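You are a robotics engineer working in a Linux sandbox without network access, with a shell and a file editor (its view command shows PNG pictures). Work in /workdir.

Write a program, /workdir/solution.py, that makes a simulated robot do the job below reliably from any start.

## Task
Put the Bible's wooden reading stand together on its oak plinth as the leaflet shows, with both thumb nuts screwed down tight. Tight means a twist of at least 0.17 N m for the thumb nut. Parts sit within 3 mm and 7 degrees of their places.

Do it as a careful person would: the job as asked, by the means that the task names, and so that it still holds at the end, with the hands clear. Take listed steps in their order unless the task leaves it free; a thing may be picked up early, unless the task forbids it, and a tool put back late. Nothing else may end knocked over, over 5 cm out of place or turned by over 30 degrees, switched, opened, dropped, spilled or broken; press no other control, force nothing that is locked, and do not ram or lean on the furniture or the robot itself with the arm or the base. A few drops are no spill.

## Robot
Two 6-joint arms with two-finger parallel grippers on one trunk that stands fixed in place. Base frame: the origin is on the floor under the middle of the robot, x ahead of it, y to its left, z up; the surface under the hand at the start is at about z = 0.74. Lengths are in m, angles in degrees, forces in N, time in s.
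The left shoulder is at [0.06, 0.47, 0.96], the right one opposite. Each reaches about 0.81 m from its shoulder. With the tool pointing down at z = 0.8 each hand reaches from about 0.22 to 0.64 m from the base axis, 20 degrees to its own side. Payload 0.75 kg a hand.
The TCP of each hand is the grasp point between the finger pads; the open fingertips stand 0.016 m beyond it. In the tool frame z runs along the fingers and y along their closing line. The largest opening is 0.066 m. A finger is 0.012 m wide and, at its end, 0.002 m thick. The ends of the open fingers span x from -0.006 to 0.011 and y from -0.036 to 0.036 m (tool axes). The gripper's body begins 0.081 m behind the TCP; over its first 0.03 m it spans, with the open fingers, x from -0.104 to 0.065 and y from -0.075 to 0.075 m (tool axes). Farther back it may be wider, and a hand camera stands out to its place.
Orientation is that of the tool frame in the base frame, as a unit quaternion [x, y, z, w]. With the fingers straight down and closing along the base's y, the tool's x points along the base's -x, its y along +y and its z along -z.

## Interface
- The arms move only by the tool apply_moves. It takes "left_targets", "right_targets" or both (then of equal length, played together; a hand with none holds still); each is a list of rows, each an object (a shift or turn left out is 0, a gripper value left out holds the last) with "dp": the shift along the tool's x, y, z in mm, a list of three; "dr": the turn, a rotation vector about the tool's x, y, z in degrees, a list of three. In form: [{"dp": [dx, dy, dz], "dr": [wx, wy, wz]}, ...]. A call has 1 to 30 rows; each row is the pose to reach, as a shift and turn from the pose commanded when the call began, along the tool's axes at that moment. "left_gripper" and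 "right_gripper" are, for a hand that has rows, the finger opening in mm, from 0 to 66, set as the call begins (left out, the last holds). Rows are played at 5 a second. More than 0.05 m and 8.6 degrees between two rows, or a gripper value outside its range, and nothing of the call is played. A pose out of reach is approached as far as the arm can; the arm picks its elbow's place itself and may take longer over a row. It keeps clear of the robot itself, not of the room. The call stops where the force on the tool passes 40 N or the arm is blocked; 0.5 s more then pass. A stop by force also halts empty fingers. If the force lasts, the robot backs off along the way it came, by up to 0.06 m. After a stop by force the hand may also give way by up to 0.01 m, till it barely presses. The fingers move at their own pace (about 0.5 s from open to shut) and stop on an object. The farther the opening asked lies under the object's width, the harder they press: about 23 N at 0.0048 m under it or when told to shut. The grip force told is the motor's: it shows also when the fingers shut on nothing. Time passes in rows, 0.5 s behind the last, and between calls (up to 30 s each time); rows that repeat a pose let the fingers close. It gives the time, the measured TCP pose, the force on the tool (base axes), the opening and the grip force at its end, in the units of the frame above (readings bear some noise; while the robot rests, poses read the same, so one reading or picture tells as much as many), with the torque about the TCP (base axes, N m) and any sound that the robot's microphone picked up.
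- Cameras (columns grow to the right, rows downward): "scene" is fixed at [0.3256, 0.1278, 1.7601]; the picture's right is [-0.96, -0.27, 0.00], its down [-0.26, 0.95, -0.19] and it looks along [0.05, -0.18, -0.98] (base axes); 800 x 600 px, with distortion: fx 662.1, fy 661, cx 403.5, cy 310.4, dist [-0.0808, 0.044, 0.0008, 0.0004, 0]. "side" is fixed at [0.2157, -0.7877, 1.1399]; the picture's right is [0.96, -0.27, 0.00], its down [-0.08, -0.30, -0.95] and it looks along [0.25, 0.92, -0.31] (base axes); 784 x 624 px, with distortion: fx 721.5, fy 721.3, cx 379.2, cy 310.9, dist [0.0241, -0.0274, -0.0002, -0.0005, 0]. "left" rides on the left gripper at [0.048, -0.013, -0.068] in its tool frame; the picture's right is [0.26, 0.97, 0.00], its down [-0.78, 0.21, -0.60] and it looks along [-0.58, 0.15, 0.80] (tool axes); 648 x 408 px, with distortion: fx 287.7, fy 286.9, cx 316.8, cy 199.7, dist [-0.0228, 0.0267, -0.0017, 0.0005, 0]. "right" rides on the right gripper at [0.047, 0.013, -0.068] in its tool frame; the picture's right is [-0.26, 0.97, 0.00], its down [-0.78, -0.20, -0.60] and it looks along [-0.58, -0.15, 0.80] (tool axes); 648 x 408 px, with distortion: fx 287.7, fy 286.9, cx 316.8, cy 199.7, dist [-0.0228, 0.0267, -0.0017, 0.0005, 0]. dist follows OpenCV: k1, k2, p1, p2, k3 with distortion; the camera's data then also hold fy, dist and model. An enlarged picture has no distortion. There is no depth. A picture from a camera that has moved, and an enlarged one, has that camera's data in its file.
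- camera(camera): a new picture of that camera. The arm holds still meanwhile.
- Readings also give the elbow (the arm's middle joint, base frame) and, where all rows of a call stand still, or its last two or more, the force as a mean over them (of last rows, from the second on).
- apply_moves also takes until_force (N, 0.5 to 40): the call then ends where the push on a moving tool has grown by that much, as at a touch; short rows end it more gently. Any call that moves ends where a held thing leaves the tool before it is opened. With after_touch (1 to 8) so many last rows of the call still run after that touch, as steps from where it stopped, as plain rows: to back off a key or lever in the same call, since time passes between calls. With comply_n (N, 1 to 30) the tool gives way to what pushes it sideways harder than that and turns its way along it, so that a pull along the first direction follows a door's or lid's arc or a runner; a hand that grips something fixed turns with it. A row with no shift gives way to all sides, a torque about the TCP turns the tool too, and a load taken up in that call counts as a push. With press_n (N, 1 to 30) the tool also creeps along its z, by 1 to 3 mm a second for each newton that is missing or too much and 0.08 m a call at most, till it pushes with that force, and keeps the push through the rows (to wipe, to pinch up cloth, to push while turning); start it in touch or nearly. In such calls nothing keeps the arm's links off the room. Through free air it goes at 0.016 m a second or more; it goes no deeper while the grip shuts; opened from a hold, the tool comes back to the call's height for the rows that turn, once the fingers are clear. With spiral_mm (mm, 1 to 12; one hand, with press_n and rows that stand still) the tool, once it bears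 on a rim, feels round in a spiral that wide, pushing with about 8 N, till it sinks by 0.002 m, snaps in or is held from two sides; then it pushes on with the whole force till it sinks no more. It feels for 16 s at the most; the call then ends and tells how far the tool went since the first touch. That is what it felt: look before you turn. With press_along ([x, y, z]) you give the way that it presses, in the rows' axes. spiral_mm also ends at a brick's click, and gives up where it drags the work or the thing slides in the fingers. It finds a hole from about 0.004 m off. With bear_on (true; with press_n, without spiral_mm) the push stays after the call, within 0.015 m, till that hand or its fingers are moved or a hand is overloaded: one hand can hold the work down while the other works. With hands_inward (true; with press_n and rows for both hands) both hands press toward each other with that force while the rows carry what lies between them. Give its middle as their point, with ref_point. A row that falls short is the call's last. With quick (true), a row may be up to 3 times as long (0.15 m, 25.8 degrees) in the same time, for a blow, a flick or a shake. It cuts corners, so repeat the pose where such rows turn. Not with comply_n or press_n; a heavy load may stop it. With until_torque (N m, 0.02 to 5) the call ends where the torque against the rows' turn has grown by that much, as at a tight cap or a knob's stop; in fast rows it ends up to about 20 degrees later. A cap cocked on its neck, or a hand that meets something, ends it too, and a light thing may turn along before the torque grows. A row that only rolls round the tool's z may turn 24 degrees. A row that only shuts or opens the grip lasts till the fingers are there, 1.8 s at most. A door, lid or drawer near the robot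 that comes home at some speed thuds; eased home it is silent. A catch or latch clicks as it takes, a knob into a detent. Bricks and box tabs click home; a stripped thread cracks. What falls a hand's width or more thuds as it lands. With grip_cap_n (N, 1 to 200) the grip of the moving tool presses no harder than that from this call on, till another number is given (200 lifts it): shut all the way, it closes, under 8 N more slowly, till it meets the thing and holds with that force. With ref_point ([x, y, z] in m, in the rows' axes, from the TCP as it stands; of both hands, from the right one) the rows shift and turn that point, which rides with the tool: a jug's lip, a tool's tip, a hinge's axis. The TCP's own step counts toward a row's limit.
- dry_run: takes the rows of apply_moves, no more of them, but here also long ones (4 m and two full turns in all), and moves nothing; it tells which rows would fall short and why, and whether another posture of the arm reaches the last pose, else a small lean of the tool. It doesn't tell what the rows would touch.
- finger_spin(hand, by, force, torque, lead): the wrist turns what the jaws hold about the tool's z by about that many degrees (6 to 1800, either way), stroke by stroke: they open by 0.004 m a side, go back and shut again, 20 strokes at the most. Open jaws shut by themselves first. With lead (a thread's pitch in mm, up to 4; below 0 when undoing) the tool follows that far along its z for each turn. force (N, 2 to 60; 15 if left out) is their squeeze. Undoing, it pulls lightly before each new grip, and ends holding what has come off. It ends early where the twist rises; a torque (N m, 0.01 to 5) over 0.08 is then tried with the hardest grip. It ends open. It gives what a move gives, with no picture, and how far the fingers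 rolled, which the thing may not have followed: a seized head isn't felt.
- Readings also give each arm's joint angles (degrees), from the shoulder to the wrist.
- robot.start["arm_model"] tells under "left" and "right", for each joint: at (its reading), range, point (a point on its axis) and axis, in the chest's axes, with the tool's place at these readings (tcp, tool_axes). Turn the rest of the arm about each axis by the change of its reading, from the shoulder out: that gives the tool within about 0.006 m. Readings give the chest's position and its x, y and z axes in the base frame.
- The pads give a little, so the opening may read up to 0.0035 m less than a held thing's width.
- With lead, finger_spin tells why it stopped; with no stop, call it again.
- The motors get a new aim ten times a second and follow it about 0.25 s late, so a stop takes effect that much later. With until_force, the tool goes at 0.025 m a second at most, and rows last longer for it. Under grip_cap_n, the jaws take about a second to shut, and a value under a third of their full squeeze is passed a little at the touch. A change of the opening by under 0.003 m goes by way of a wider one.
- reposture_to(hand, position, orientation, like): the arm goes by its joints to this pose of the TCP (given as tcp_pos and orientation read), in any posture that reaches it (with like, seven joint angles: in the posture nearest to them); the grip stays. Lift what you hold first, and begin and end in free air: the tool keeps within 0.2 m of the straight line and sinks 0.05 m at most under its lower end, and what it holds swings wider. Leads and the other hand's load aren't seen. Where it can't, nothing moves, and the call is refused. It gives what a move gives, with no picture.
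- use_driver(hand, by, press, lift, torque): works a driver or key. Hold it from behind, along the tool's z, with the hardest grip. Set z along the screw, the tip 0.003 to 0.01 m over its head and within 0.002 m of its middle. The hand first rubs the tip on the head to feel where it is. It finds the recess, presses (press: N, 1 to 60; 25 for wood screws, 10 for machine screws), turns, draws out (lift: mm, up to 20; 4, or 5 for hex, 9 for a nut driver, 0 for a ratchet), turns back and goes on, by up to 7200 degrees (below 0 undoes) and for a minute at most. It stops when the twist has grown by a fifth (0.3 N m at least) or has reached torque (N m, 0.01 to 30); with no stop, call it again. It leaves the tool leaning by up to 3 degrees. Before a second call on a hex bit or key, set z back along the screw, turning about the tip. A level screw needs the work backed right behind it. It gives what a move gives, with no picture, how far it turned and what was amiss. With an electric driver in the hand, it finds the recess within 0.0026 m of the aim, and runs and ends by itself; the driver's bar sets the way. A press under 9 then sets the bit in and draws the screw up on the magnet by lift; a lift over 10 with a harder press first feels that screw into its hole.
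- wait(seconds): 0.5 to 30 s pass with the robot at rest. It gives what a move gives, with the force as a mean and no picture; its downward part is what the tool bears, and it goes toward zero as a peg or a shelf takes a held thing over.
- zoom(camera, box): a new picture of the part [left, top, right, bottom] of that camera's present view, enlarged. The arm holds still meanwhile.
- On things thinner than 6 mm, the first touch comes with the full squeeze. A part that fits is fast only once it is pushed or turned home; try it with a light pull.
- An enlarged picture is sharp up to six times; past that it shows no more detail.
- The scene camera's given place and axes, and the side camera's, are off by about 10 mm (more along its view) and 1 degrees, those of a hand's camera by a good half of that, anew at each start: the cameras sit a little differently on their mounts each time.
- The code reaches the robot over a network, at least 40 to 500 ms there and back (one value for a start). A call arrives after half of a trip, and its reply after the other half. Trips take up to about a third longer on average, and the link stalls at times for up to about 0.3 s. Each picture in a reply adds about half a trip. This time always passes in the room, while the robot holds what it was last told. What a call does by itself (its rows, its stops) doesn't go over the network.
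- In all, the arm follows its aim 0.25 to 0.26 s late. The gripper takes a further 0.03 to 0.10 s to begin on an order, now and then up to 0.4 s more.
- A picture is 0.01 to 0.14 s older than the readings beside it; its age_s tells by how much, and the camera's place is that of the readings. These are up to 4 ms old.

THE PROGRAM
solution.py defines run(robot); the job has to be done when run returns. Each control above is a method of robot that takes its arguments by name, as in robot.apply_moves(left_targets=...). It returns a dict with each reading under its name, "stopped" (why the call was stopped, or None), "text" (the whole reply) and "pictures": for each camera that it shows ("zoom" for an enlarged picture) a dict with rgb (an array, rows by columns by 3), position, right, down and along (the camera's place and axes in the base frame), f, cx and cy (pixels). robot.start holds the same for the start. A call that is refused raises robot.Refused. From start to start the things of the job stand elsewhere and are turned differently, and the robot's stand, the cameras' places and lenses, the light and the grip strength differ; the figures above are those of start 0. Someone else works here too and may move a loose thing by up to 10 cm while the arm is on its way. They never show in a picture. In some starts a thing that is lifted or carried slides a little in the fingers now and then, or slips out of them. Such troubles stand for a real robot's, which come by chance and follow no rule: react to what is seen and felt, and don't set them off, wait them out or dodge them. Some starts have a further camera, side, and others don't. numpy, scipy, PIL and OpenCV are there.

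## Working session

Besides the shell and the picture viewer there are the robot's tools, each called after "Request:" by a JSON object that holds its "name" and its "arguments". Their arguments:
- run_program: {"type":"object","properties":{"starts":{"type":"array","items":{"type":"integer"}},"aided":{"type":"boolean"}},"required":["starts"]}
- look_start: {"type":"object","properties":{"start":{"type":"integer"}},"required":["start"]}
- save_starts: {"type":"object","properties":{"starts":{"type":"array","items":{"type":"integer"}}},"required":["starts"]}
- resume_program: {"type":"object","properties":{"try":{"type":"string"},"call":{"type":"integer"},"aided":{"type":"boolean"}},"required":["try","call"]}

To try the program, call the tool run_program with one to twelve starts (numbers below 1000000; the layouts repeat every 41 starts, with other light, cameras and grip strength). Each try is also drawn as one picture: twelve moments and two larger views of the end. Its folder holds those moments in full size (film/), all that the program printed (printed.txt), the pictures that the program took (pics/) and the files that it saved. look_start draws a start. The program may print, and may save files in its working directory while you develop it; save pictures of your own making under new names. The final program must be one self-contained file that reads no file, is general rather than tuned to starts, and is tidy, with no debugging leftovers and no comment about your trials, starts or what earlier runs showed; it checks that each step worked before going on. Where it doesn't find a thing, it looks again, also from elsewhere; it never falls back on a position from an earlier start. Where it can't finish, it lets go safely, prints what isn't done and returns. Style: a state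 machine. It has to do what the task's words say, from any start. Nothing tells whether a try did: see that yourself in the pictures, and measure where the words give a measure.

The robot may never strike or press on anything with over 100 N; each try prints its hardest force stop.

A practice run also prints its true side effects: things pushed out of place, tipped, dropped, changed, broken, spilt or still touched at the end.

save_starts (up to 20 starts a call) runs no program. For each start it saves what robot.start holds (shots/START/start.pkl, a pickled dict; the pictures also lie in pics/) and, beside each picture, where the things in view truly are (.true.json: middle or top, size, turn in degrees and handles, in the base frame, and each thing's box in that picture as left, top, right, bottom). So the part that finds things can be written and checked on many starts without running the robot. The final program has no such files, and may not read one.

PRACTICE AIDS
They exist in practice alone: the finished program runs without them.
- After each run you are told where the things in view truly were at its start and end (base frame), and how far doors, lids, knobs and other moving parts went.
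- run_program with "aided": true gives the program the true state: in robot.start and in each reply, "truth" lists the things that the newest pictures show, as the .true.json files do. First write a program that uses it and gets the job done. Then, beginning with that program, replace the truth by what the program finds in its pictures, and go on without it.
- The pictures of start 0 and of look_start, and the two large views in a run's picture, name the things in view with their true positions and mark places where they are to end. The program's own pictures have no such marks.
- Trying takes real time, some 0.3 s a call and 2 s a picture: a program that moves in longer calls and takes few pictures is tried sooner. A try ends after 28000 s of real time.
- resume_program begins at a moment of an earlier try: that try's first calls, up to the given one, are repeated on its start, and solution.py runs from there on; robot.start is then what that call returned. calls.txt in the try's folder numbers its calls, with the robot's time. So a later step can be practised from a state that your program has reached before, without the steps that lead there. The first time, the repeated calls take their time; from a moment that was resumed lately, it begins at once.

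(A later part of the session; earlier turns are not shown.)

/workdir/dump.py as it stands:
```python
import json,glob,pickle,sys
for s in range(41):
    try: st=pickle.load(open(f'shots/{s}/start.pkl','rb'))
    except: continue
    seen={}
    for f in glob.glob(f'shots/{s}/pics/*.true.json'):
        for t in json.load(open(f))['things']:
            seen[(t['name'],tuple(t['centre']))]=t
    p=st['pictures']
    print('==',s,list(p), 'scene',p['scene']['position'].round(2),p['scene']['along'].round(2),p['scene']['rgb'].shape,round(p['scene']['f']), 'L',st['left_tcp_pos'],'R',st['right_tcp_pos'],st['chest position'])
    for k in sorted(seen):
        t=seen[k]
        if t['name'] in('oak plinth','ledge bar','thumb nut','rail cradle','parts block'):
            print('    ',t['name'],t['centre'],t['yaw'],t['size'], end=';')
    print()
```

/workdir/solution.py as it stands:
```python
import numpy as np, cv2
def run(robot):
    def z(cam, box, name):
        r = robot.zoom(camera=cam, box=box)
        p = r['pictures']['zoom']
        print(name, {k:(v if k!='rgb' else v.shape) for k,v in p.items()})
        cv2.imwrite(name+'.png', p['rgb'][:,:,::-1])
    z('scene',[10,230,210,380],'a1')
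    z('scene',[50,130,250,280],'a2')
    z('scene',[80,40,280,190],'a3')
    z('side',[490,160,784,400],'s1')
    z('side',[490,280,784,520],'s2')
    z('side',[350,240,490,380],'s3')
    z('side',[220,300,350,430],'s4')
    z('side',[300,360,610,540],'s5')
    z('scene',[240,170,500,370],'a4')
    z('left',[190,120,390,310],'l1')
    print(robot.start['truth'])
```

View /tmp/m.png

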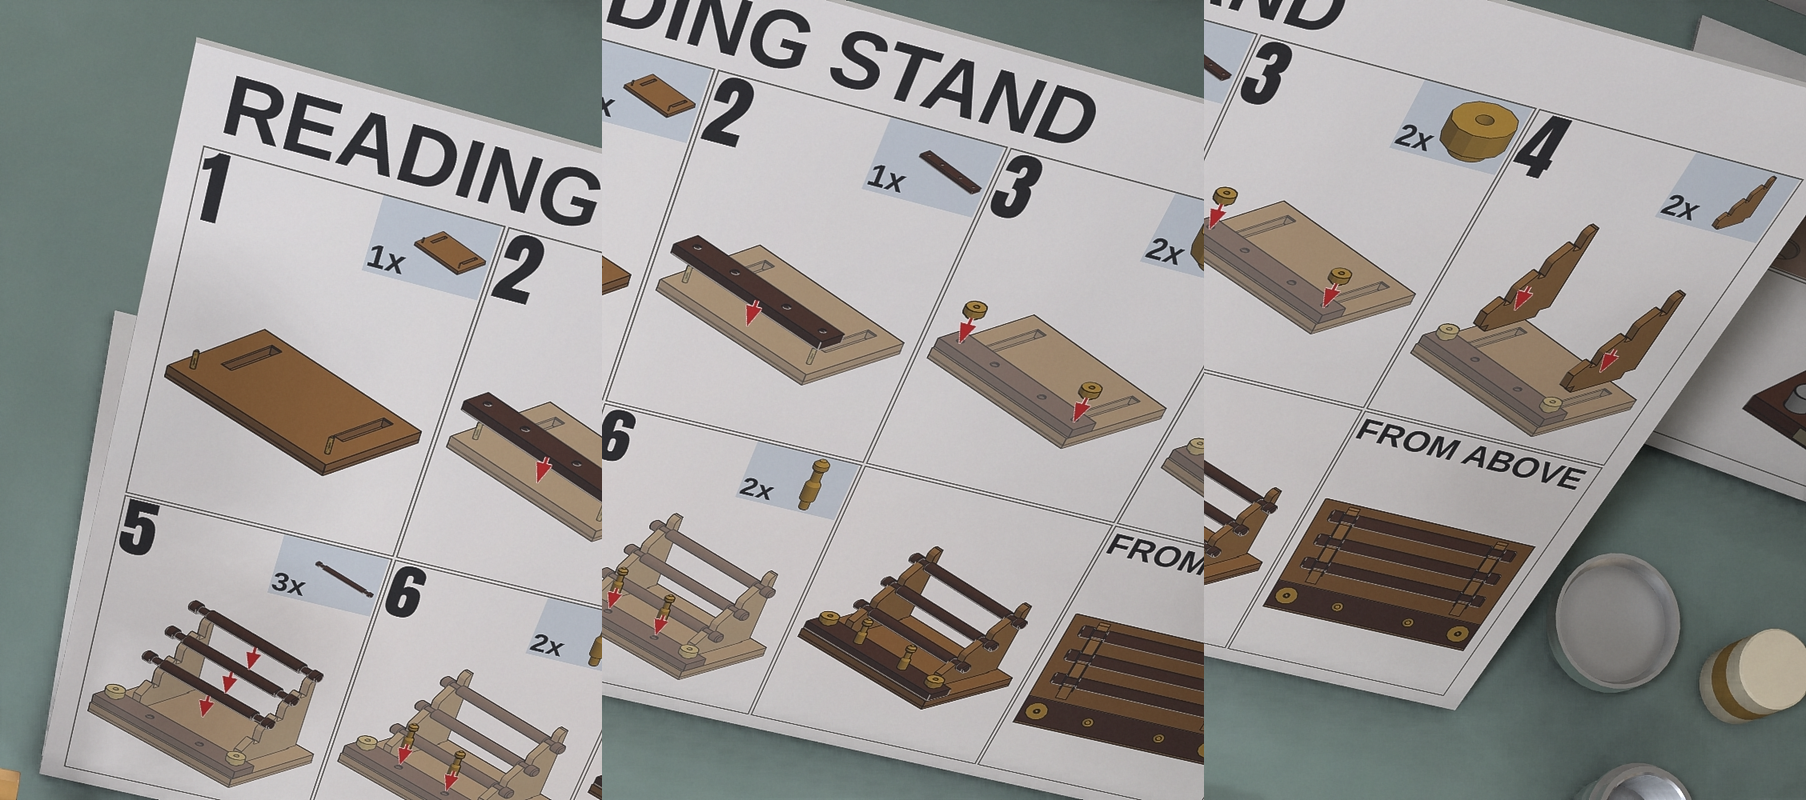

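View /tmp/m2.png

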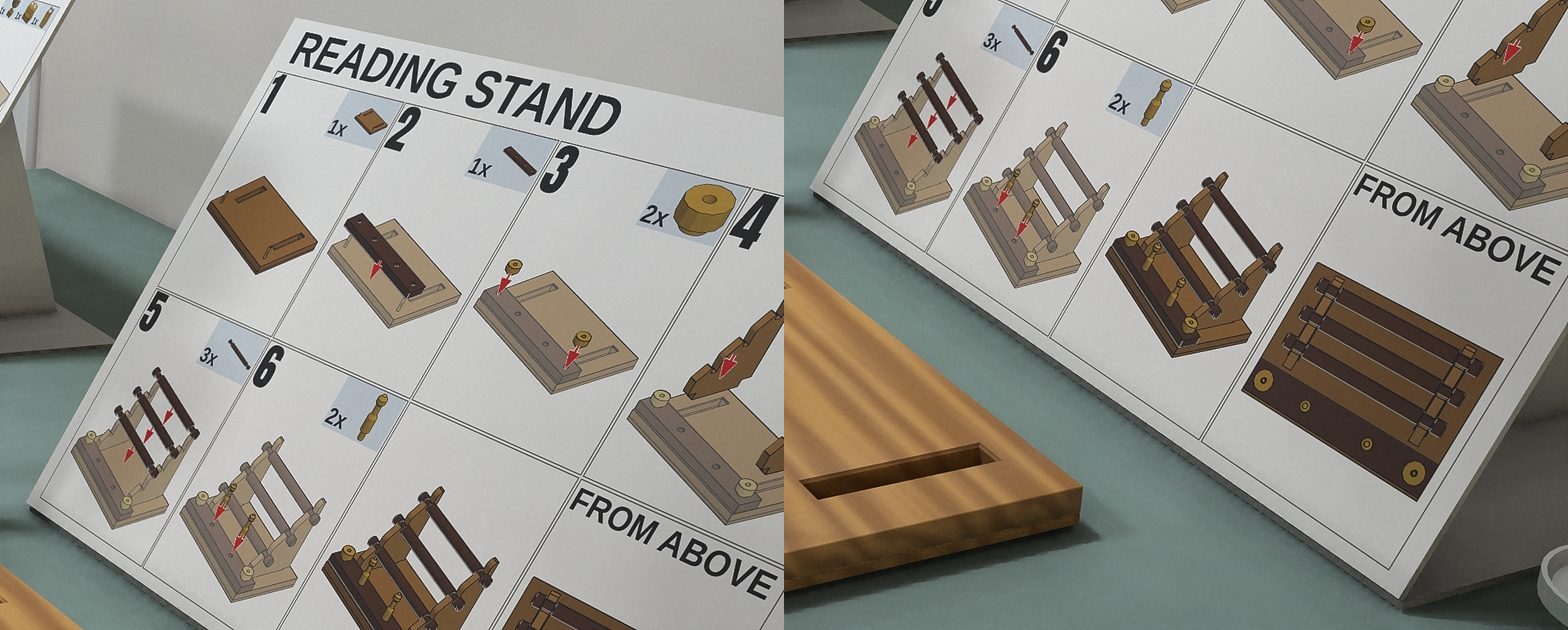

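View /workdir/runs/003_start0/film.png

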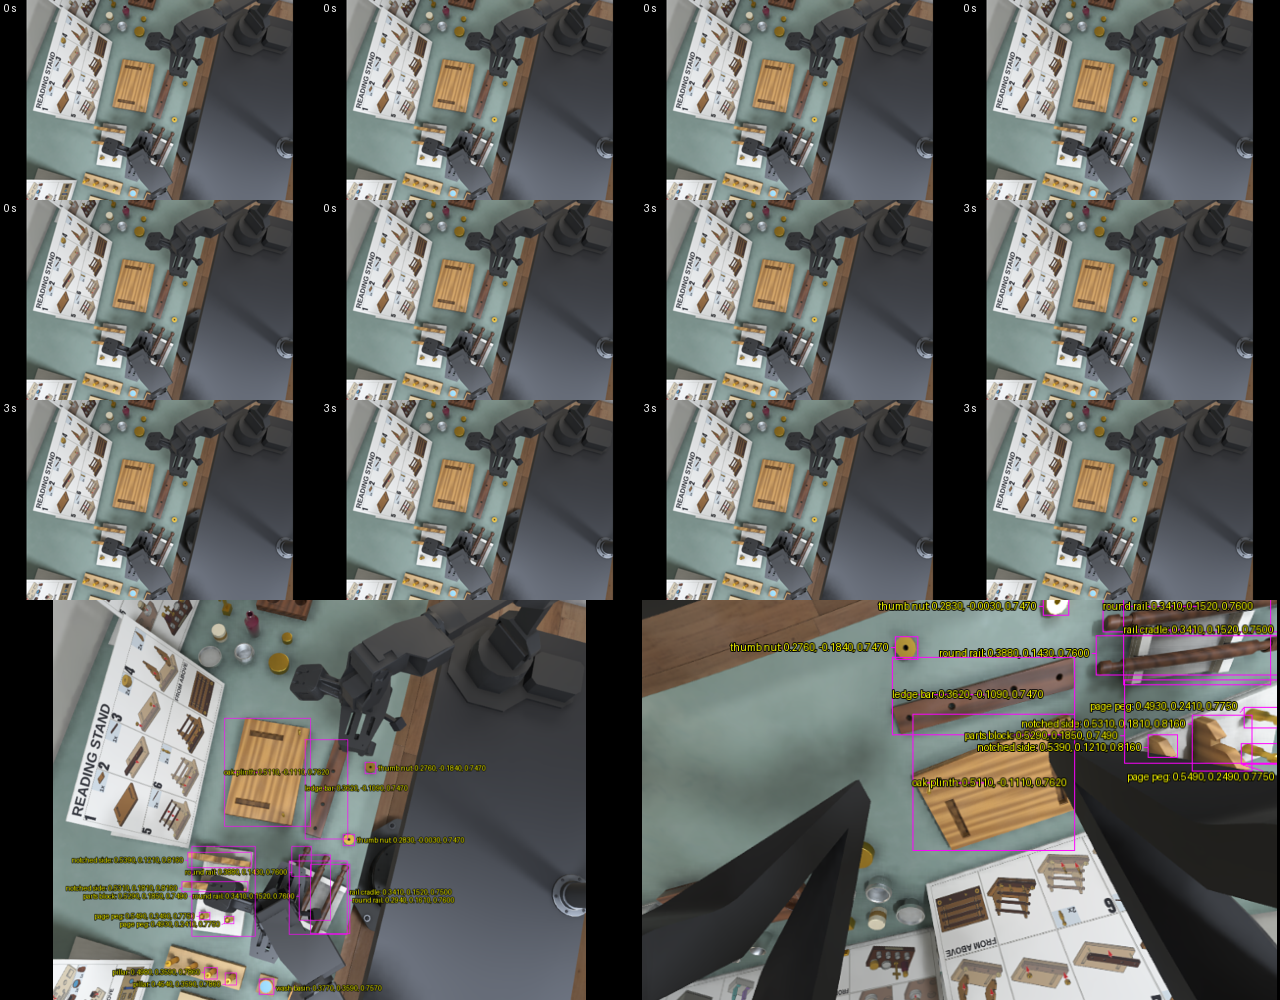

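```bash
cd /workdir/runs/003_start0; python3 -c "
import cv2,numpy as np
a=[cv2.imread(n+'.png') for n in ['s3','s4','s5','a4']]
def pad(x):
    o=np.zeros((640,800,3),np.uint8); o[:min(640,x.shape[0]),:x.shape[1]]=x[:640]; return o
a=[pad(x) for x in a]
cv2.imwrite('/tmp/m.png',np.vstack([np.hstack(a[:2]),np.hstack(a[2:])]))
"
```

```text
(no output)
```

View /tmp/m.png

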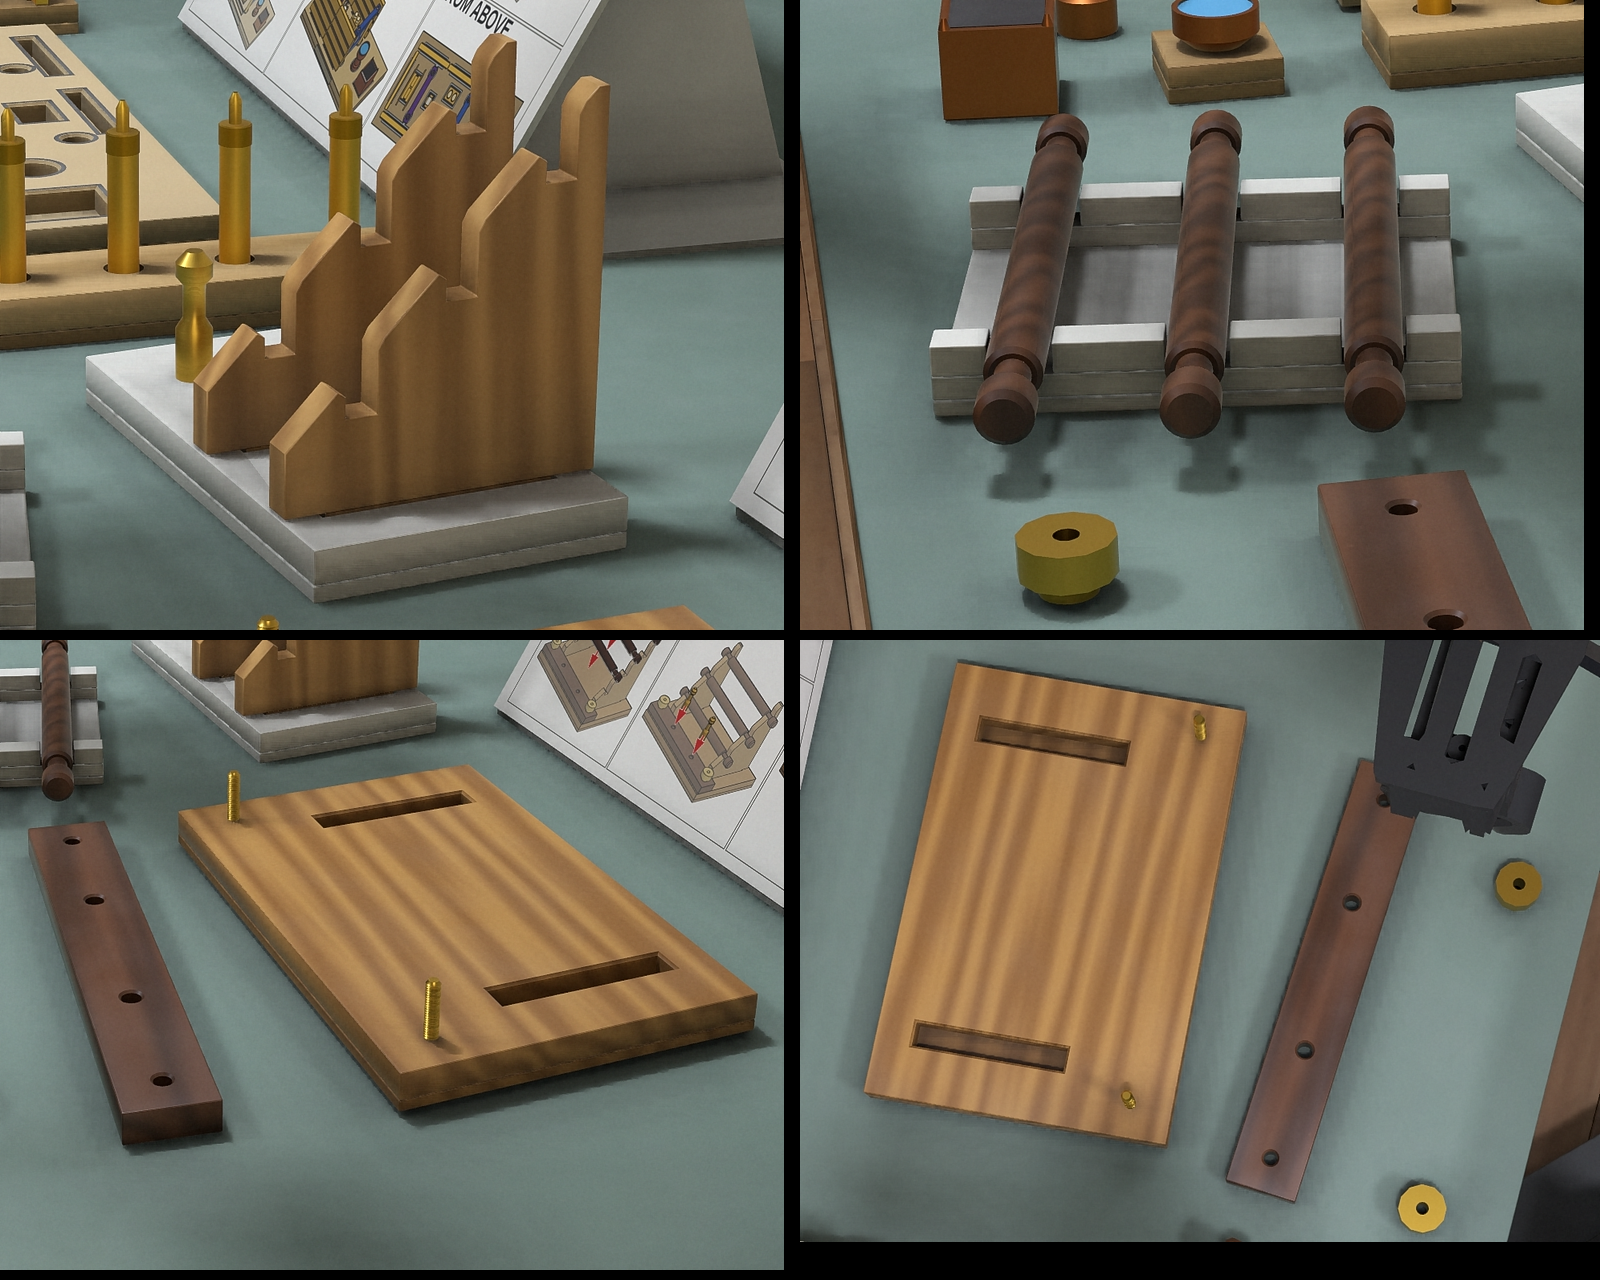

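```bash
cd /workdir; mkdir -p dev; cat > dev/exp1.py <<'E'
import numpy as np, cv2, time, os, sys
from scipy.spatial.transform import Rotation as Rot
def pose(r,h): return np.array(r[h+'_tcp_pos']), Rot.from_quat(r[h+'_orientation'])
def run(robot):
    print(os.getcwd(), os.path.exists('/workdir/dump.py'), [m for m in dir(robot) if not m.startswith('_')])
    r=robot.start
    def mv(h,dp,dr=(0,0,0),n=None,**k):
        nonlocal r
        dp=np.array(dp,float); dr=np.array(dr,float)
        n=n or int(max(1,np.ceil(np.linalg.norm(dp)/30),np.ceil(np.linalg.norm(dr)/6)))
        rows=[{'dp':list(dp*(i+1)/n),'dr':list(dr*(i+1)/n)} for i in range(n)]
        p0,R0=pose(r,h); t=time.time()
        r=robot.apply_moves(**{h+'_targets':rows},**k)
        p,R=pose(r,h)
        print('cmd',dp,dr,'got',(R0.inv().apply(p-p0)*1000).round(1),np.degrees((R0.inv()*R).as_rotvec()).round(1),'p',p,'F',r[h+'_wrist_force'],'t',r['time_s'],round(time.time()-t,2),list(r.get('pictures',{})),r['stopped'],r[h+'_joint angles'])
    mv('right',[0,0,0]); print(r['text']); print(list(r))
    mv('right',[-60,0,150])
    mv('right',[0,0,0])
    for ax in range(3):
        for d in [1,1,1,1,1,1,-1,-1,-1,-1,-1,-1,3,-3,5,-5,10,-10]:
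            v=[0,0,0]; v[ax]=d
            mv('right',v)
    t=time.time(); r=robot.camera(camera='right'); print(time.time()-t, r['text'])
    t=time.time(); q=robot.dry_run(right_targets=[{'dp':[-400,200,0]}]); print(time.time()-t,q)
    t=time.time(); q=robot.wait(seconds=1); print(time.time()-t,q)
E
cp dev/exp1.py solution.py
```

```text
(no output)
```

Request:
{"name": "run_program", "arguments": {"starts": [0]}}

```text
start 0: the program ran to its end; ended at 52 s after 60 calls; force stops 0; side effects: none; picture: runs/004_start0/film.png
truly, at the start (base frame, m): oak plinth middle [0.511, -0.111, 0.762], turned -85.0 degrees; notched side middle [0.531, 0.181, 0.816], turned -82.0 degrees; page peg middle [0.493, 0.241, 0.775], turned -82.0 degrees; notched side middle [0.539, 0.121, 0.816], turned -82.0 degrees; page peg middle [0.549, 0.249, 0.775], turned -82.0 degrees; round rail middle [0.294, 0.161, 0.76], turned -101.0 degrees; round rail middle [0.341, 0.152, 0.76], turned -101.0 degrees; round rail middle [0.388, 0.143, 0.76], turned -101.0 degrees; ledge bar middle [0.362, -0.109, 0.747], turned -92.0 degrees; thumb nut middle [0.283, -0.003, 0.747], turned 46.0 degrees; thumb nut middle [0.276, -0.184, 0.747], turned 6.0 degrees; rail cradle middle [0.341, 0.152, 0.75], turned -101.0 degrees; parts block middle [0.529, 0.185, 0.749], turned -82.0 degrees; pillar middle [0.454, 0.359, 0.786], turned -90.0 degrees; wash basin middle [0.377, 0.359, 0.757], turned -90.0 degrees; pillar middle [0.498, 0.359, 0.786], turned -90.0 degrees
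truly, at the end (base frame, m): oak plinth middle [0.511, -0.111, 0.762], turned -85.0 degrees; notched side middle [0.531, 0.181, 0.816], turned -82.0 degrees; page peg middle [0.493, 0.241, 0.775], turned -82.0 degrees; notched side middle [0.539, 0.121, 0.816], turned -82.0 degrees; page peg middle [0.549, 0.249, 0.775], turned -82.0 degrees; round rail middle [0.294, 0.161, 0.76], turned -101.0 degrees; round rail middle [0.341, 0.152, 0.76], turned -101.0 degrees; round rail middle [0.388, 0.143, 0.76], turned -101.0 degrees; ledge bar middle [0.362, -0.109, 0.747], turned -92.0 degrees; thumb nut middle [0.283, -0.003, 0.747], turned 46.0 degrees; thumb nut middle [0.276, -0.184, 0.747], turned 6.0 degrees; rail cradle middle [0.341, 0.152, 0.75], turned -101.0 degrees; parts block middle [0.529, 0.185, 0.749], turned -82.0 degrees; pillar middle [0.454, 0.359, 0.786], turned -90.0 degrees; wash basin middle [0.377, 0.359, 0.757], turned -90.0 degrees; pillar middle [0.498, 0.359, 0.786], turned -90.0 degrees
md [ 0.  0. 10.] [0. 0. 0.] got [-1.7  1.7  1.3] [-0.6 -0.6  0. ] p [ 0.3801 -0.148   0.9066] F [3.5, 5.9, 3.3] t 49.2 0.32 [] None [45.3, 23.7, 0.0, 86.7, -0.2, 70.3, 45.0]
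cmd [  0.   0. -10.] [0. 0. 0.] got [ 3.1 -3.   0.1] [ 0.9  0.8 -0. ] p [ 0.377  -0.151   0.9065] F [-1.8, -2.7, -6.1] t 50.0 0.33 [] None [45.3, 23.7, 0.0, 86.7, -0.2, 71.5, 45.0]
0.596714973449707 taken
0.15632915496826172 {'stopped': None, 'text': 'right hand would fall short: row 1 (row 1: the arm is stretched; short by 0.314 m and 0.0 degrees; no clear posture reaches the last pose from here)', 'right hand would fall short': 'row 1 (row 1: the arm is stretched; short by 0.314 m and 0.0 degrees; no clear posture reaches the last pose from here)', 'pictures': {}}
0.4851217269897461 {'stopped': None, 'text': 'time_s: 52.1\nleft_tcp_pos: [0.3748, 0.1831, 0.9869]\nleft_orientation: [0.001, 1.0, 0.005, -0.006]\nleft_wrist_force: [0.1, -0.7, -0.3]\nleft_mean force: [0.07, -0.17, -0.55]\nleft_wrist_torque: [-0.1, -0.13, -0.01]\nleft_opening: 0.066\nleft_grip_force: 0.1\nleft_joint angles: [42.3, 14.6, 0.0, 84.8, 0.0, 81.5, 42.2]\nleft_elbow: [0.1578, 0.3799, 1.2351]\nright_tcp_pos: [0.3772, -0.1509, 0.9074]\nright_orientation: [-0.002, 1.0, -0.012, -0.01]\nright_wrist_force: [-1.6, -1.3, -5.2]\nright_mean force: [-2.15, -1.7, -5.49]\nright_wrist_torque: [0.14, -0.17, 0.01]\nright_opening: 0.066\nright_grip_force: 0.1\nright_joint angles: [45.2, 23.7, 0.0, 86.6, -0.2, 71.6, 45.0]\nright_elbow: [0.1831, -0.3461, 1.2111]\nchest position: [0.0001, -0.0, 0.9598]\nchest axes: [[1.0, 0.0, 0.0], [0.0, 1.0, 0.0], [0.0, 0.0, 1.0]]', 'time_s': 52.1, 'left_tcp_pos': [0.3748, 0.1831, 0.9869], 'left_orientation': [0.001, 1.0, 0.005, -0.006], 'left_wrist_force': [0.1, -0.7, -0.3], 'left_mean force': [0.07, -0.17, -0.55], 'left_wrist_torque': [-0.1, -0.13, -0.01], 'left_opening': 0.066, 'left_grip_force': 0.1, 'left_joint angles': [42.3, 14.6, 0.0, 84.8, 0.0, 81.5, 42.2], 'left_elbow': [0.1578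, 0.3799, 1.2351], 'right_tcp_pos': [0.3772, -0.1509, 0.9074], 'right_orientation': [-0.002, 1.0, -0.012, -0.01], 'right_wrist_force': [-1.6, -1.3, -5.2], 'right_mean force': [-2.15, -1.7, -5.49], 'right_wrist_torque': [0.14, -0.17, 0.01], 'right_opening': 0.066, 'right_grip_force': 0.1, 'right_joint angles': [45.2, 23.7, 0.0, 86.6, -0.2, 71.6, 45.0], 'right_elbow': [0.1831, -0.3461, 1.2111], 'chest position': [0.0001, -0.0, 0.9598], 'chest axes': [[1.0, 0.0, 0.0], [0.0, 1.0, 0.0], [0.0, 0.0, 1.0]], 'pictures': {}}
```

```bash
cd /workdir; cat $(ls -d runs/* | tail -1)/printed.txt | cut -c1-260
```

```text
/workdir/runs/004_start0 True ['Refused', 'start']
cmd [0. 0. 0.] [0. 0. 0.] got [-0.2 -0.4  0. ] [0.1 0.  0. ] p [ 0.3208 -0.1482  1.0644] F [1.5, 1.6, 1.4] t 0.9 0.33 [] None [51.1, 11.5, 0.0, 74.3, -0.3, 95.2, 50.8]
time_s: 0.9
left_tcp_pos: [0.3746, 0.1832, 0.9871]
left_orientation: [0.001, 1.0, 0.006, -0.005]
left_wrist_force: [0.6, -0.4, -0.2]
left_mean force: [0.4, -0.51, -0.67]
left_wrist_torque: [-0.03, -0.2, 0.0]
left_opening: 0.066
left_grip_force: 0.0
left_joint angles: [42.4, 14.5, 0.0, 84.8, -0.1, 81.6, 42.2]
left_elbow: [0.1579, 0.3803, 1.2349]
right_tcp_pos: [0.3208, -0.1482, 1.0644]
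right_orientation: [-0.002, 1.0, -0.008, -0.004]
right_wrist_force: [1.5, 1.6, 1.4]
right_mean force: [1.59, 1.37, 1.38]
right_wrist_torque: [-0.02, 0.11, 0.0]
right_opening: 0.066
right_grip_force: 0.0
right_joint angles: [51.1, 11.5, 0.0, 74.3, -0.3, 95.2, 50.8]
right_elbow: [0.1341, -0.3778, 1.242]
right joints allow a turn about the tool's z of: [120.0, -220.0]
chest position: [0.0001, -0.0, 0.9598]
chest axes: [[1.0, 0.0, 0.0], [0.0, 1.0, 0.0], [0.0, 0.0, 1.0]]
['stopped', 'text', 'time_s', 'left_tcp_pos', 'left_orientation', 'left_wrist_force', 'left_mean force', 'left_wrist_torque', 'left_opening', 'left_grip_force', 'left_joint angles', 'left_elbow', 'right_tcp_pos', 'right_orientation', 'right_wrist_force', 'righ
cmd [-60.   0. 150.] [0. 0. 0.] got [-58.8   2.4 142.4] [-0.5 -0.5  0. ] p [ 0.3785 -0.1478  0.9215] F [3.2, 2.9, 4.4] t 2.7 0.66 [] None [45.4, 22.3, 0.0, 85.9, -0.3, 72.0, 45.2]
cmd [0. 0. 0.] [0. 0. 0.] got [-0.3  0.   0.8] [0. 0. 0.] p [ 0.3788 -0.1478  0.9207] F [1.7, 1.8, 4.7] t 3.6 0.3 [] None [45.4, 22.4, 0.0, 85.9, -0.3, 71.9, 45.2]
cmd [1. 0. 0.] [0. 0. 0.] got [ 0.  -0.1  0.3] [0. 0. 0.] p [ 0.3788 -0.1479  0.9204] F [1.8, 1.5, 4.6] t 4.5 0.29 [] None [45.4, 22.4, 0.0, 86.0, -0.3, 71.9, 45.2]
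cmd [1. 0. 0.] [0. 0. 0.] got [ 0.4 -0.8  1.6] [-0.   0.1 -0.1] p [ 0.3784 -0.1487  0.9188] F [2.8, 3.5, 4.4] t 5.3 0.29 [] None [45.4, 22.4, 0.0, 86.3, -0.3, 71.7, 45.2]
cmd [1. 0. 0.] [0. 0. 0.] got [ 0.9 -0.1  1.1] [0. 0. 0.] p [ 0.3775 -0.1488  0.9177] F [3.6, 4.5, 3.4] t 6.2 0.65 [] None [45.4, 22.4, 0.0, 86.5, -0.3, 71.6, 45.2]
cmd [1. 0. 0.] [0. 0. 0.] got [ 0.3 -0.3  0.5] [ 0.1  0.1 -0. ] p [ 0.3772 -0.1491  0.9172] F [4.5, 3.9, 3.7] t 7.0 0.32 [] None [45.4, 22.4, 0.0, 86.6, -0.2, 71.5, 45.2]
cmd [1. 0. 0.] [0. 0. 0.] got [ 0.  -0.3  0.3] [0. 0. 0.] p [ 0.3772 -0.1494  0.9169] F [3.5, 3.4, 4.1] t 7.9 0.35 [] None [45.4, 22.4, 0.0, 86.6, -0.2, 71.5, 45.2]
cmd [1. 0. 0.] [0. 0. 0.] got [ 1.  -0.6  1.4] [0.1 0.  0. ] p [ 0.3762 -0.15    0.9155] F [5.5, 5.4, 2.7] t 8.7 0.31 [] None [45.5, 22.4, 0.0, 86.9, -0.2, 71.4, 45.2]
cmd [-1.  0.  0.] [0. 0. 0.] got [ 0.1 -0.1  0.1] [-0.   0.2  0.1] p [ 0.3761 -0.1501  0.9154] F [5.1, 4.8, 2.7] t 9.6 0.3 [] None [45.5, 22.4, 0.0, 86.9, -0.2, 71.4, 45.2]
cmd [-1.  0.  0.] [0. 0. 0.] got [0.1 0.  0.1] [0. 0. 0.] p [ 0.376  -0.1501  0.9153] F [-1.1, -1.0, -0.2] t 10.5 0.3 [] None [45.5, 22.4, 0.0, 87.0, -0.2, 71.4, 45.2]
cmd [-1.  0.  0.] [0. 0. 0.] got [0. 0. 0.] [0. 0. 0.] p [ 0.376  -0.1501  0.9153] F [-5.7, -5.7, -1.1] t 11.3 0.6 [] None [45.5, 22.4, 0.0, 87.0, -0.2, 71.4, 45.2]
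cmd [-1.  0.  0.] [0. 0. 0.] got [ 0.  -0.  -0.1] [ 0.1 -0.1 -0.1] p [ 0.376  -0.1501  0.9154] F [-9.1, -8.7, -1.4] t 12.2 0.3 [] None [45.5, 22.4, 0.0, 86.9, -0.2, 71.5, 45.2]
cmd [-1.  0.  0.] [0. 0. 0.] got [-0.4  0.4 -0. ] [0. 0. 0.] p [ 0.3764 -0.1497  0.9154] F [-10.7, -9.8, -1.3] t 13.0 0.31 [] None [45.5, 22.6, 0.0, 86.7, -0.2, 71.6, 45.2]
cmd [-1.  0.  0.] [0. 0. 0.] got [-1.4  0.3 -0. ] [0. 0. 0.] p [ 0.3778 -0.1494  0.9154] F [-10.6, -10.3, -2.1] t 13.9 0.31 [] None [45.4, 22.8, 0.0, 86.4, -0.2, 71.7, 45.1]
cmd [3. 0. 0.] [0. 0. 0.] got [-0.4  0.2 -0. ] [-0.1 -0.  -0. ] p [ 0.3782 -0.1492  0.9154] F [4.7, 4.1, 3.2] t 14.7 0.32 [] None [45.3, 22.8, 0.0, 86.4, -0.2, 71.6, 45.1]
cmd [-3.  0.  0.] [0. 0. 0.] got [ 0.2 -0.2  0. ] [-0.   0.1 -0. ] p [ 0.378  -0.1494  0.9154] F [-9.3, -8.0, -1.3] t 15.6 0.31 [] None [45.3, 22.8, 0.0, 86.4, -0.2, 71.6, 45.1]
cmd [5. 0. 0.] [0. 0. 0.] got [ 0.6 -0.5  1.6] [0.1 0.  0.1] p [ 0.3774 -0.1499  0.9138] F [5.7, 5.4, 1.7] t 16.4 0.65 [] None [45.3, 22.8, 0.0, 86.7, -0.2, 71.4, 45.1]
cmd [-5.  0.  0.] [0. 0. 0.] got [ 0.3 -0.5  0.5] [ 0.1 -0.  -0.1] p [ 0.3771 -0.1504  0.9133] F [-8.4, -8.0, -2.3] t 17.3 0.32 [] None [45.3, 22.8, 0.0, 86.8, -0.2, 71.4, 45.0]
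cmd [10.  0.  0.] [0. 0. 0.] got [5.1 0.7 4.1] [ 0.2  0.5 -0.1] p [ 0.372  -0.1498  0.9092] F [11.7, 11.2, 0.4] t 18.2 0.32 [] None [45.9, 22.8, 0.0, 87.6, -0.2, 71.1, 45.5]
cmd [-10.   0.   0.] [0. 0. 0.] got [-5.8 -0.9 -5.4] [-0.3 -0.5  0.2] p [ 0.3779 -0.1505  0.9145] F [-8.9, -9.0, -1.7] t 19.0 0.34 [] None [45.2, 22.8, 0.0, 86.6, -0.2, 71.6, 45.0]
cmd [0. 1. 0.] [0. 0. 0.] got [-0.2  0.2 -0.2] [0. 0. 0.] p [ 0.3781 -0.1503  0.9147] F [-8.6, -9.3, -2.3] t 19.9 0.32 [] None [45.2, 22.8, 0.0, 86.5, -0.2, 71.7, 45.0]
cmd [0. 1. 0.] [0. 0. 0.] got [-1.1  0.9 -0.2] [-0.1 -0.  -0. ] p [ 0.3792 -0.1494  0.9149] F [-9.3, -10.5, -1.4] t 20.7 0.33 [] None [45.2, 23.0, 0.0, 86.1, -0.2, 71.7, 45.0]
cmd [0. 1. 0.] [0. 0. 0.] got [-0.1  0.1 -0.1] [0. 0. 0.] p [ 0.3793 -0.1493  0.915 ] F [-8.7, -10.3, -2.3] t 21.6 0.62 [] None [45.2, 23.0, 0.0, 86.1, -0.2, 71.7, 45.0]
cmd [0. 1. 0.] [0. 0. 0.] got [-0.8  1.5 -0.2] [0. 0. 0.] p [ 0.3801 -0.1478  0.9152] F [-9.6, -10.5, -1.7] t 22.4 0.29 [] None [45.3, 23.2, 0.0, 85.6, -0.2, 71.9, 45.1]
cmd [0. 1. 0.] [0. 0. 0.] got [0.4 1.1 0.7] [ 0.  -0.  -0.1] p [ 0.3797 -0.1467  0.9145] F [-9.7, -10.0, -1.4] t 23.3 0.3 [] None [45.4, 23.4, 0.0, 85.5, -0.2, 71.9, 45.2]
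cmd [0. 1. 0.] [0. 0. 0.] got [ 0.5  1.5 -0.7] [0. 0. 0.] p [ 0.3792 -0.1452  0.9152] F [-9.2, -11.0, -1.5] t 24.2 0.31 [] None [45.6, 23.5, 0.0, 85.3, -0.2, 72.0, 45.3]
cmd [ 0. -1.  0.] [0. 0. 0.] got [-0.1  0.1 -0.1] [0. 0. 0.] p [ 0.3793 -0.1451  0.9153] F [-6.3, -7.5, -0.6] t 25.0 0.31 [] None [45.6, 23.5, 0.0, 85.3, -0.2, 72.0, 45.3]
cmd [ 0. -1.  0.] [0. 0. 0.] got [-0.   0.1  0.1] [0. 0. 0.] p [ 0.3793 -0.145   0.9152] F [2.1, 1.2, 1.9] t 25.9 0.32 [] None [45.6, 23.5, 0.0, 85.3, -0.2, 72.0, 45.3]
cmd [ 0. -1.  0.] [0. 0. 0.] got [-0.   0.   0.1] [0. 0. 0.] p [ 0.3793 -0.145   0.9151] F [2.4, 3.4, -0.1] t 26.7 0.72 [] None [45.6, 23.5, 0.0, 85.3, -0.2, 72.0, 45.3]
cmd [ 0. -1.  0.] [0. 0. 0.] got [-0.4 -0.6  0.1] [0. 0. 0.] p [ 0.3797 -0.1456  0.915 ] F [5.7, 6.1, 2.3] t 27.6 0.31 [] None [45.5, 23.5, 0.0, 85.3, -0.2, 72.0, 45.2]
cmd [ 0. -1.  0.] [0. 0. 0.] got [-0.6 -0.5  0.3] [0. 0. 0.] p [ 0.3803 -0.1461  0.9147] F [5.5, 6.9, 2.9] t 28.6 0.37 [] None [45.4, 23.5, 0.0, 85.4, -0.2, 71.9, 45.1]
cmd [ 0. -1.  0.] [0. 0. 0.] got [ 0.9 -1.1  1.5] [0.1 0.  0. ] p [ 0.3794 -0.1472  0.9132] F [6.9, 7.5, 1.9] t 29.4 0.29 [] None [45.4, 23.5, 0.0, 85.7, -0.2, 71.8, 45.1]
cmd [0. 3. 0.] [0. 0. 0.] got [-0.   0.   0.1] [0. 0. 0.] p [ 0.3794 -0.1472  0.9131] F [0.4, 1.0, 0.8] t 30.3 0.3 [] None [45.4, 23.5, 0.0, 85.7, -0.2, 71.8, 45.1]
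cmd [ 0. -3.  0.] [0. 0. 0.] got [ 0.6 -0.6  1.3] [ 0.1  0.1 -0. ] p [ 0.3788 -0.1478  0.9118] F [8.2, 7.8, 0.6] t 31.2 0.3 [] None [45.4, 23.5, 0.0, 86.0, -0.2, 71.7, 45.1]
cmd [0. 5. 0.] [0. 0. 0.] got [ 0.7  0.7 -0.2] [ 0.1  0.1 -0. ] p [ 0.3781 -0.1471  0.912 ] F [-6.8, -8.0, -2.9] t 32.0 0.66 [] None [45.5, 23.5, 0.0, 85.9, -0.2, 71.8, 45.3]
cmd [ 0. -5.  0.] [0. 0. 0.] got [-0.3 -0.2  0. ] [-0.1 -0.1  0. ] p [ 0.3784 -0.1473  0.912 ] F [7.7, 7.5, 1.3] t 32.9 0.3 [] None [45.5, 23.5, 0.0, 85.9, -0.2, 71.7, 45.2]
cmd [ 0. 10.  0.] [0. 0. 0.] got [ 1.   5.4 -2.4] [-0.2 -0.2 -0.1] p [ 0.3774 -0.1419  0.9143] F [-10.2, -10.1, -2.0] t 33.7 0.32 [] None [46.0, 23.8, 0.0, 85.1, -0.2, 72.0, 45.7]
cmd [  0. -10.   0.] [0. 0. 0.] got [-1.5 -6.7  6. ] [0.6 0.6 0.2] p [ 0.3789 -0.1487  0.9084] F [10.2, 11.4, -0.2] t 34.6 0.36 [] None [45.3, 23.9, 0.0, 86.0, -0.2, 71.6, 45.1]
cmd [0. 0. 1.] [0. 0. 0.] got [ 0.1 -0.2  0.3] [0. 0. 0.] p [ 0.3788 -0.1489  0.9081] F [6.6, 7.4, -1.2] t 35.5 0.3 [] None [45.3, 23.9, 0.0, 86.1, -0.2, 71.6, 45.1]
cmd [0. 0. 1.] [0. 0. 0.] got [-0.3  0.3 -0.1] [-0.1 -0.1  0. ] p [ 0.3791 -0.1486  0.9082] F [7.6, 7.4, 0.1] t 36.3 0.3 [] None [45.3, 23.8, 0.0, 86.1, -0.2, 71.4, 45.1]
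cmd [0. 0. 1.] [0. 0. 0.] got [ 0.4 -0.3  1. ] [ 0.  -0.  -0.1] p [ 0.3787 -0.1489  0.9072] F [9.0, 9.5, 0.7] t 37.2 0.65 [] None [45.3, 23.8, 0.0, 86.4, -0.2, 71.2, 45.0]
cmd [0. 0. 1.] [0. 0. 0.] got [-0.1  0.1  0.1] [0. 0. 0.] p [ 0.3788 -0.1488  0.9071] F [5.1, 6.3, 0.2] t 38.0 0.29 [] None [45.3, 23.8, 0.0, 86.4, -0.2, 71.1, 45.0]
cmd [0. 0. 1.] [0. 0. 0.] got [0. 0. 0.] [0. 0. 0.] p [ 0.3788 -0.1488  0.9071] F [6.4, 4.9, -0.3] t 38.9 0.3 [] None [45.3, 23.8, 0.0, 86.4, -0.2, 71.1, 45.0]
cmd [0. 0. 1.] [0. 0. 0.] got [-0.3  0.2 -0. ] [-0.1 -0.1  0. ] p [ 0.3791 -0.1486  0.9071] F [4.9, 5.1, 0.6] t 39.8 0.31 [] None [45.3, 23.8, 0.0, 86.4, -0.2, 71.0, 45.0]
cmd [ 0.  0. -1.] [0. 0. 0.] got [-0.   0.   0.1] [0. 0. 0.] p [ 0.3791 -0.1486  0.907 ] F [6.5, 5.8, 0.4] t 40.6 0.31 [] None [45.3, 23.8, 0.0, 86.4, -0.2, 71.0, 45.0]
cmd [ 0.  0. -1.] [0. 0. 0.] got [ 0.1 -0.1  0. ] [0. 0. 0.] p [ 0.379  -0.1487  0.907 ] F [5.3, 4.8, -1.1] t 41.5 0.36 [] None [45.3, 23.8, 0.0, 86.5, -0.2, 71.0, 45.0]
cmd [ 0.  0. -1.] [0. 0. 0.] got [ 0.  -0.1  0. ] [0. 0. 0.] p [ 0.379  -0.1488  0.907 ] F [5.1, 5.0, -1.3] t 42.3 0.67 [] None [45.3, 23.8, 0.0, 86.5, -0.2, 71.0, 45.0]
cmd [ 0.  0. -1.] [0. 0. 0.] got [ 0.7 -0.7  0.1] [0.1 0.2 0.1] p [ 0.3783 -0.1495  0.9069] F [0.3, 0.3, -4.1] t 43.2 0.3 [] None [45.3, 23.8, 0.0, 86.5, -0.2, 71.3, 45.0]
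cmd [ 0.  0. -1.] [0. 0. 0.] got [ 0.2 -0.2 -0.2] [0.2 0.1 0. ] p [ 0.3781 -0.1497  0.9071] F [2.0, 1.7, -4.0] t 44.0 0.31 [] None [45.3, 23.8, 0.0, 86.5, -0.2, 71.4, 45.0]
cmd [ 0.  0. -1.] [0. 0. 0.] got [ 0.2 -0.1 -0.2] [0. 0. 0.] p [ 0.3779 -0.1498  0.9073] F [-0.3, -0.1, -5.4] t 44.9 0.3 [] None [45.3, 23.7, 0.0, 86.4, -0.2, 71.5, 45.0]
cmd [0. 0. 3.] [0. 0. 0.] got [-0.3  0.1 -0.3] [-0.1 -0.  -0. ] p [ 0.3782 -0.1497  0.9076] F [-1.8, -1.1, -0.8] t 45.8 0.29 [] None [45.3, 23.7, 0.0, 86.4, -0.2, 71.4, 45.0]
cmd [ 0.  0. -3.] [0. 0. 0.] got [ 0.2 -0.2 -0.1] [0. 0. 0.] p [ 0.378  -0.1499  0.9077] F [-1.7, -1.7, -4.4] t 46.6 0.3 [] None [45.3, 23.7, 0.0, 86.4, -0.2, 71.6, 45.0]
cmd [0. 0. 5.] [0. 0. 0.] got [-1.2  1.1 -0.1] [-0.2 -0.3 -0.1] p [ 0.3792 -0.1488  0.9078] F [5.9, 6.4, 1.4] t 47.5 0.67 [] None [45.3, 23.7, 0.0, 86.4, -0.2, 71.1, 45.0]
cmd [ 0.  0. -5.] [0. 0. 0.] got [ 0.8 -0.9 -0.2] [ 0.1  0.2 -0. ] p [ 0.3784 -0.1497  0.908 ] F [-0.9, 0.3, -3.5] t 48.3 0.31 [] None [45.3, 23.7, 0.0, 86.4, -0.2, 71.4, 45.0]
cmd [ 0.  0. 10.] [0. 0. 0.] got [-1.7  1.7  1.3] [-0.6 -0.6  0. ] p [ 0.3801 -0.148   0.9066] F [3.5, 5.9, 3.3] t 49.2 0.32 [] None [45.3, 23.7, 0.0, 86.7, -0.2, 70.3, 45.0]
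cmd [  0.   0. -10.] [0. 0. 0.] got [ 3.1 -3.   0.1] [ 0.9  0.8 -0. ] p [ 0.377  -0.151   0.9065] F [-1.8, -2.7, -6.1] t 50.0 0.33 [] None [45.3, 23.7, 0.0, 86.7, -0.2, 71.5, 45.0]
0.596714973449707 taken
0.15632915496826172 {'stopped': None, 'text': 'right hand would fall short: row 1 (row 1: the arm is stretched; short by 0.314 m and 0.0 degrees; no clear posture reaches the last pose from here)', 'right hand would fall short': 'row 1 (row 1: the arm is stret
0.4851217269897461 {'stopped': None, 'text': 'time_s: 52.1\nleft_tcp_pos: [0.3748, 0.1831, 0.9869]\nleft_orientation: [0.001, 1.0, 0.005, -0.006]\nleft_wrist_force: [0.1, -0.7, -0.3]\nleft_mean force: [0.07, -0.17, -0.55]\nleft_wrist_torque: [-0.1, -0.13, -0.0
```

```bash
cd /workdir; cat > dev/kin0.py <<'E'
import numpy as np
from scipy.spatial.transform import Rotation as Rot
IDX=[0,1,3,4,5,6]
def rotv(v): return Rot.from_rotvec(v).as_matrix()
def T_(R=np.eye(3),p=(0,0,0)):
    T=np.eye(4); T[:3,:3]=R; T[:3,3]=p; return T
def inv(T): return T_(T[:3,:3].T,-T[:3,:3].T@T[:3,3])
def Rx(a): c,s=np.cos(a),np.sin(a); return np.array([[1,0,0],[0,c,-s],[0,s,c]])
def Ry(a): c,s=np.cos(a),np.sin(a); return np.array([[c,0,s],[0,1,0],[-s,0,c]])
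def Rz(a): c,s=np.cos(a),np.sin(a); return np.array([[c,-s,0],[s,c,0],[0,0,1]])
L1=np.hypot(.3,.06); A1=np.arctan2(.06,.3); L2=.3; L3=.2
def fk(h,q):
    s=1 if h=='right' else -1
    S=np.array([.06,-s*.47,.96])
    R=Rz(s*q[0]); e=S+R@Ry(q[1]+A1)@[0,0,L1]
    R=R@Ry(q[1]+q[2]); w=e+R@[0,0,L2]
    R=R@Rz(s*q[3])@Ry(q[4])@Rz(s*q[5])
    return T_(R,w+R@[0,0,L3])
def ik(h,T):
    s=1 if h=='right' else -1
    S=np.array([.06,-s*.47,.96])
    w=T[:3,3]-L3*T[:3,2]-S
    az=np.arctan2(w[1],w[0]); d=np.linalg.norm(w)
    b=np.arccos(np.clip((d*d-L1*L1-L2*L2)/(2*L1*L2),-1,1))
    u=np.arctan2(np.hypot(w[0],w[1]),w[2])-np.arctan2(L2*np.sin(b),L1+L2*np.cos(b))
    M=(Rz(az)@Ry(u+b)).T@T[:3,:3]
    return np.array([s*az,u-A1,b+A1,s*np.arctan2(M[1,2],M[0,2]),np.arccos(np.clip(M[2,2],-1,1)),s*np.arctan2(M[2,1],-M[2,0])])
def readT(r,h): return T_(Rot.from_quat(r[h+'_orientation']).as_matrix(),r[h+'_tcp_pos'])
def readq(r,h): return np.radians(np.array(r[h+'_joint angles'])[IDX])
def row(A,B):
    D=inv(A)@B
    return {'dp':[float(x) for x in D[:3,3]*1000],'dr':[float(x) for x in np.degrees(Rot.from_matrix(D[:3,:3]).as_rotvec())]}
if __name__=='__main__':
    import pickle
    np.set_printoptions(precision=3,suppress=True,linewidth=200)
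    for s in range(6):
        r=pickle.load(open(f'/workdir/shots/{s}/start.pkl','rb'))
        for h in('left','right'):
            q=np.radians(np.array(r['arm_model'][h]['at'])[IDX])
            print(h,row(readT(r,h),fk(h,q)).values().__repr__()[:0], np.array(list(row(readT(r,h),fk(h,q)).values())).ravel(), np.degrees(ik(h,readT(r,h))-q))
E
python3 dev/kin0.py
cat > dev/exp2.py <<'E'
import sys; sys.path.insert(0,'/workdir/dev')
from kin0 import *
import pickle
def run(robot):
    r=robot.start; h='right'; log=[]
    C=readT(r,h); C[:3,:3]=np.diag([-1,1,-1.])
    def go(qs,tag):
        nonlocal r,C
        Ts=[fk(h,q) for q in qs]
        r=robot.apply_moves(**{h+'_targets':[row(C,T) for T in Ts]})
        C=Ts[-1]
        log.append((tag,qs[-1],ik(h,readT(r,h)),readq(r,h),r[h+'_wrist_force'],r[h+'_wrist_torque'],r['time_s'],r['stopped']))
    q0=ik(h,C); q1=ik(h,T_(np.diag([-1,1,-1.]),[.42,-.13,.87]))
    go([q0+(q1-q0)*(i+1)/10 for i in range(10)]+[q1]*3,'go')
    pat=list(np.arange(1,11)*.25)+list(2.5-np.arange(1,21)*.25)+list(-2.5+np.arange(1,11)*.25)
    for a in pat:
        go([q1+np.radians(a)]*2,'all')
    for k in range(4): go([q1],'rest')
    rng=np.random.default_rng(0)
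    for k in range(40):
        go([q1+np.radians(rng.uniform(-2,2,6))]*3,'rand')
    pickle.dump(log,open('log.pkl','wb'))
E
cp dev/exp2.py solution.py
```

```text
left  [-0.469 -0.321  0.603  0.003  0.061  0.088] [ 0.031 -0.155  0.106 -0.044  0.005  0.125]
right  [-0.259  0.14   0.392  0.022  0.018 -0.039] [ 0.015 -0.07   0.022  0.001  0.02   0.054]
left  [-0.169  0.294  0.087 -0.001  0.063  0.079] [-0.005 -0.093  0.095  0.041 -0.049  0.075]
right  [-0.129  0.144  0.342  0.027  0.071 -0.003] [ 0.01  -0.091  0.056 -0.026 -0.038  0.015]
left  [-0.516  0.371  0.117  0.02  -0.02   0.131] [-0.006 -0.12   0.122 -0.028 -0.004  0.125]
right  [-0.322  0.304  0.394 -0.028 -0.019  0.044] [ 0.016 -0.058  0.009  0.003  0.083 -0.028]
left  [-0.386  0.334  0.123 -0.037  0.078  0.043] [-0.036 -0.124  0.126  0.076 -0.042 -0.   ]
right  [-0.212  0.286  0.45  -0.009  0.112  0.029] [ 0.029 -0.122  0.072 -0.079 -0.03  -0.   ]
left  [-0.304 -0.446  0.323 -0.036  0.051  0.055] [ 0.018 -0.156  0.166 -0.027 -0.066  0.069]
right  [-0.375  0.176  0.241  0.043  0.034 -0.01 ] [-0.009 -0.117  0.098  0.022 -0.031 -0.003]
left  [-0.392 -0.447  0.417 -0.094  0.006  0.089] [-0.054 -0.162  0.138  0.072 -0.037  0.024]
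right  [-0.173  0.431  0.423 -0.059  0.019  0.023] [ 0.006 -0.075  0.026 -0.052  0.083 -0.01 ]
```

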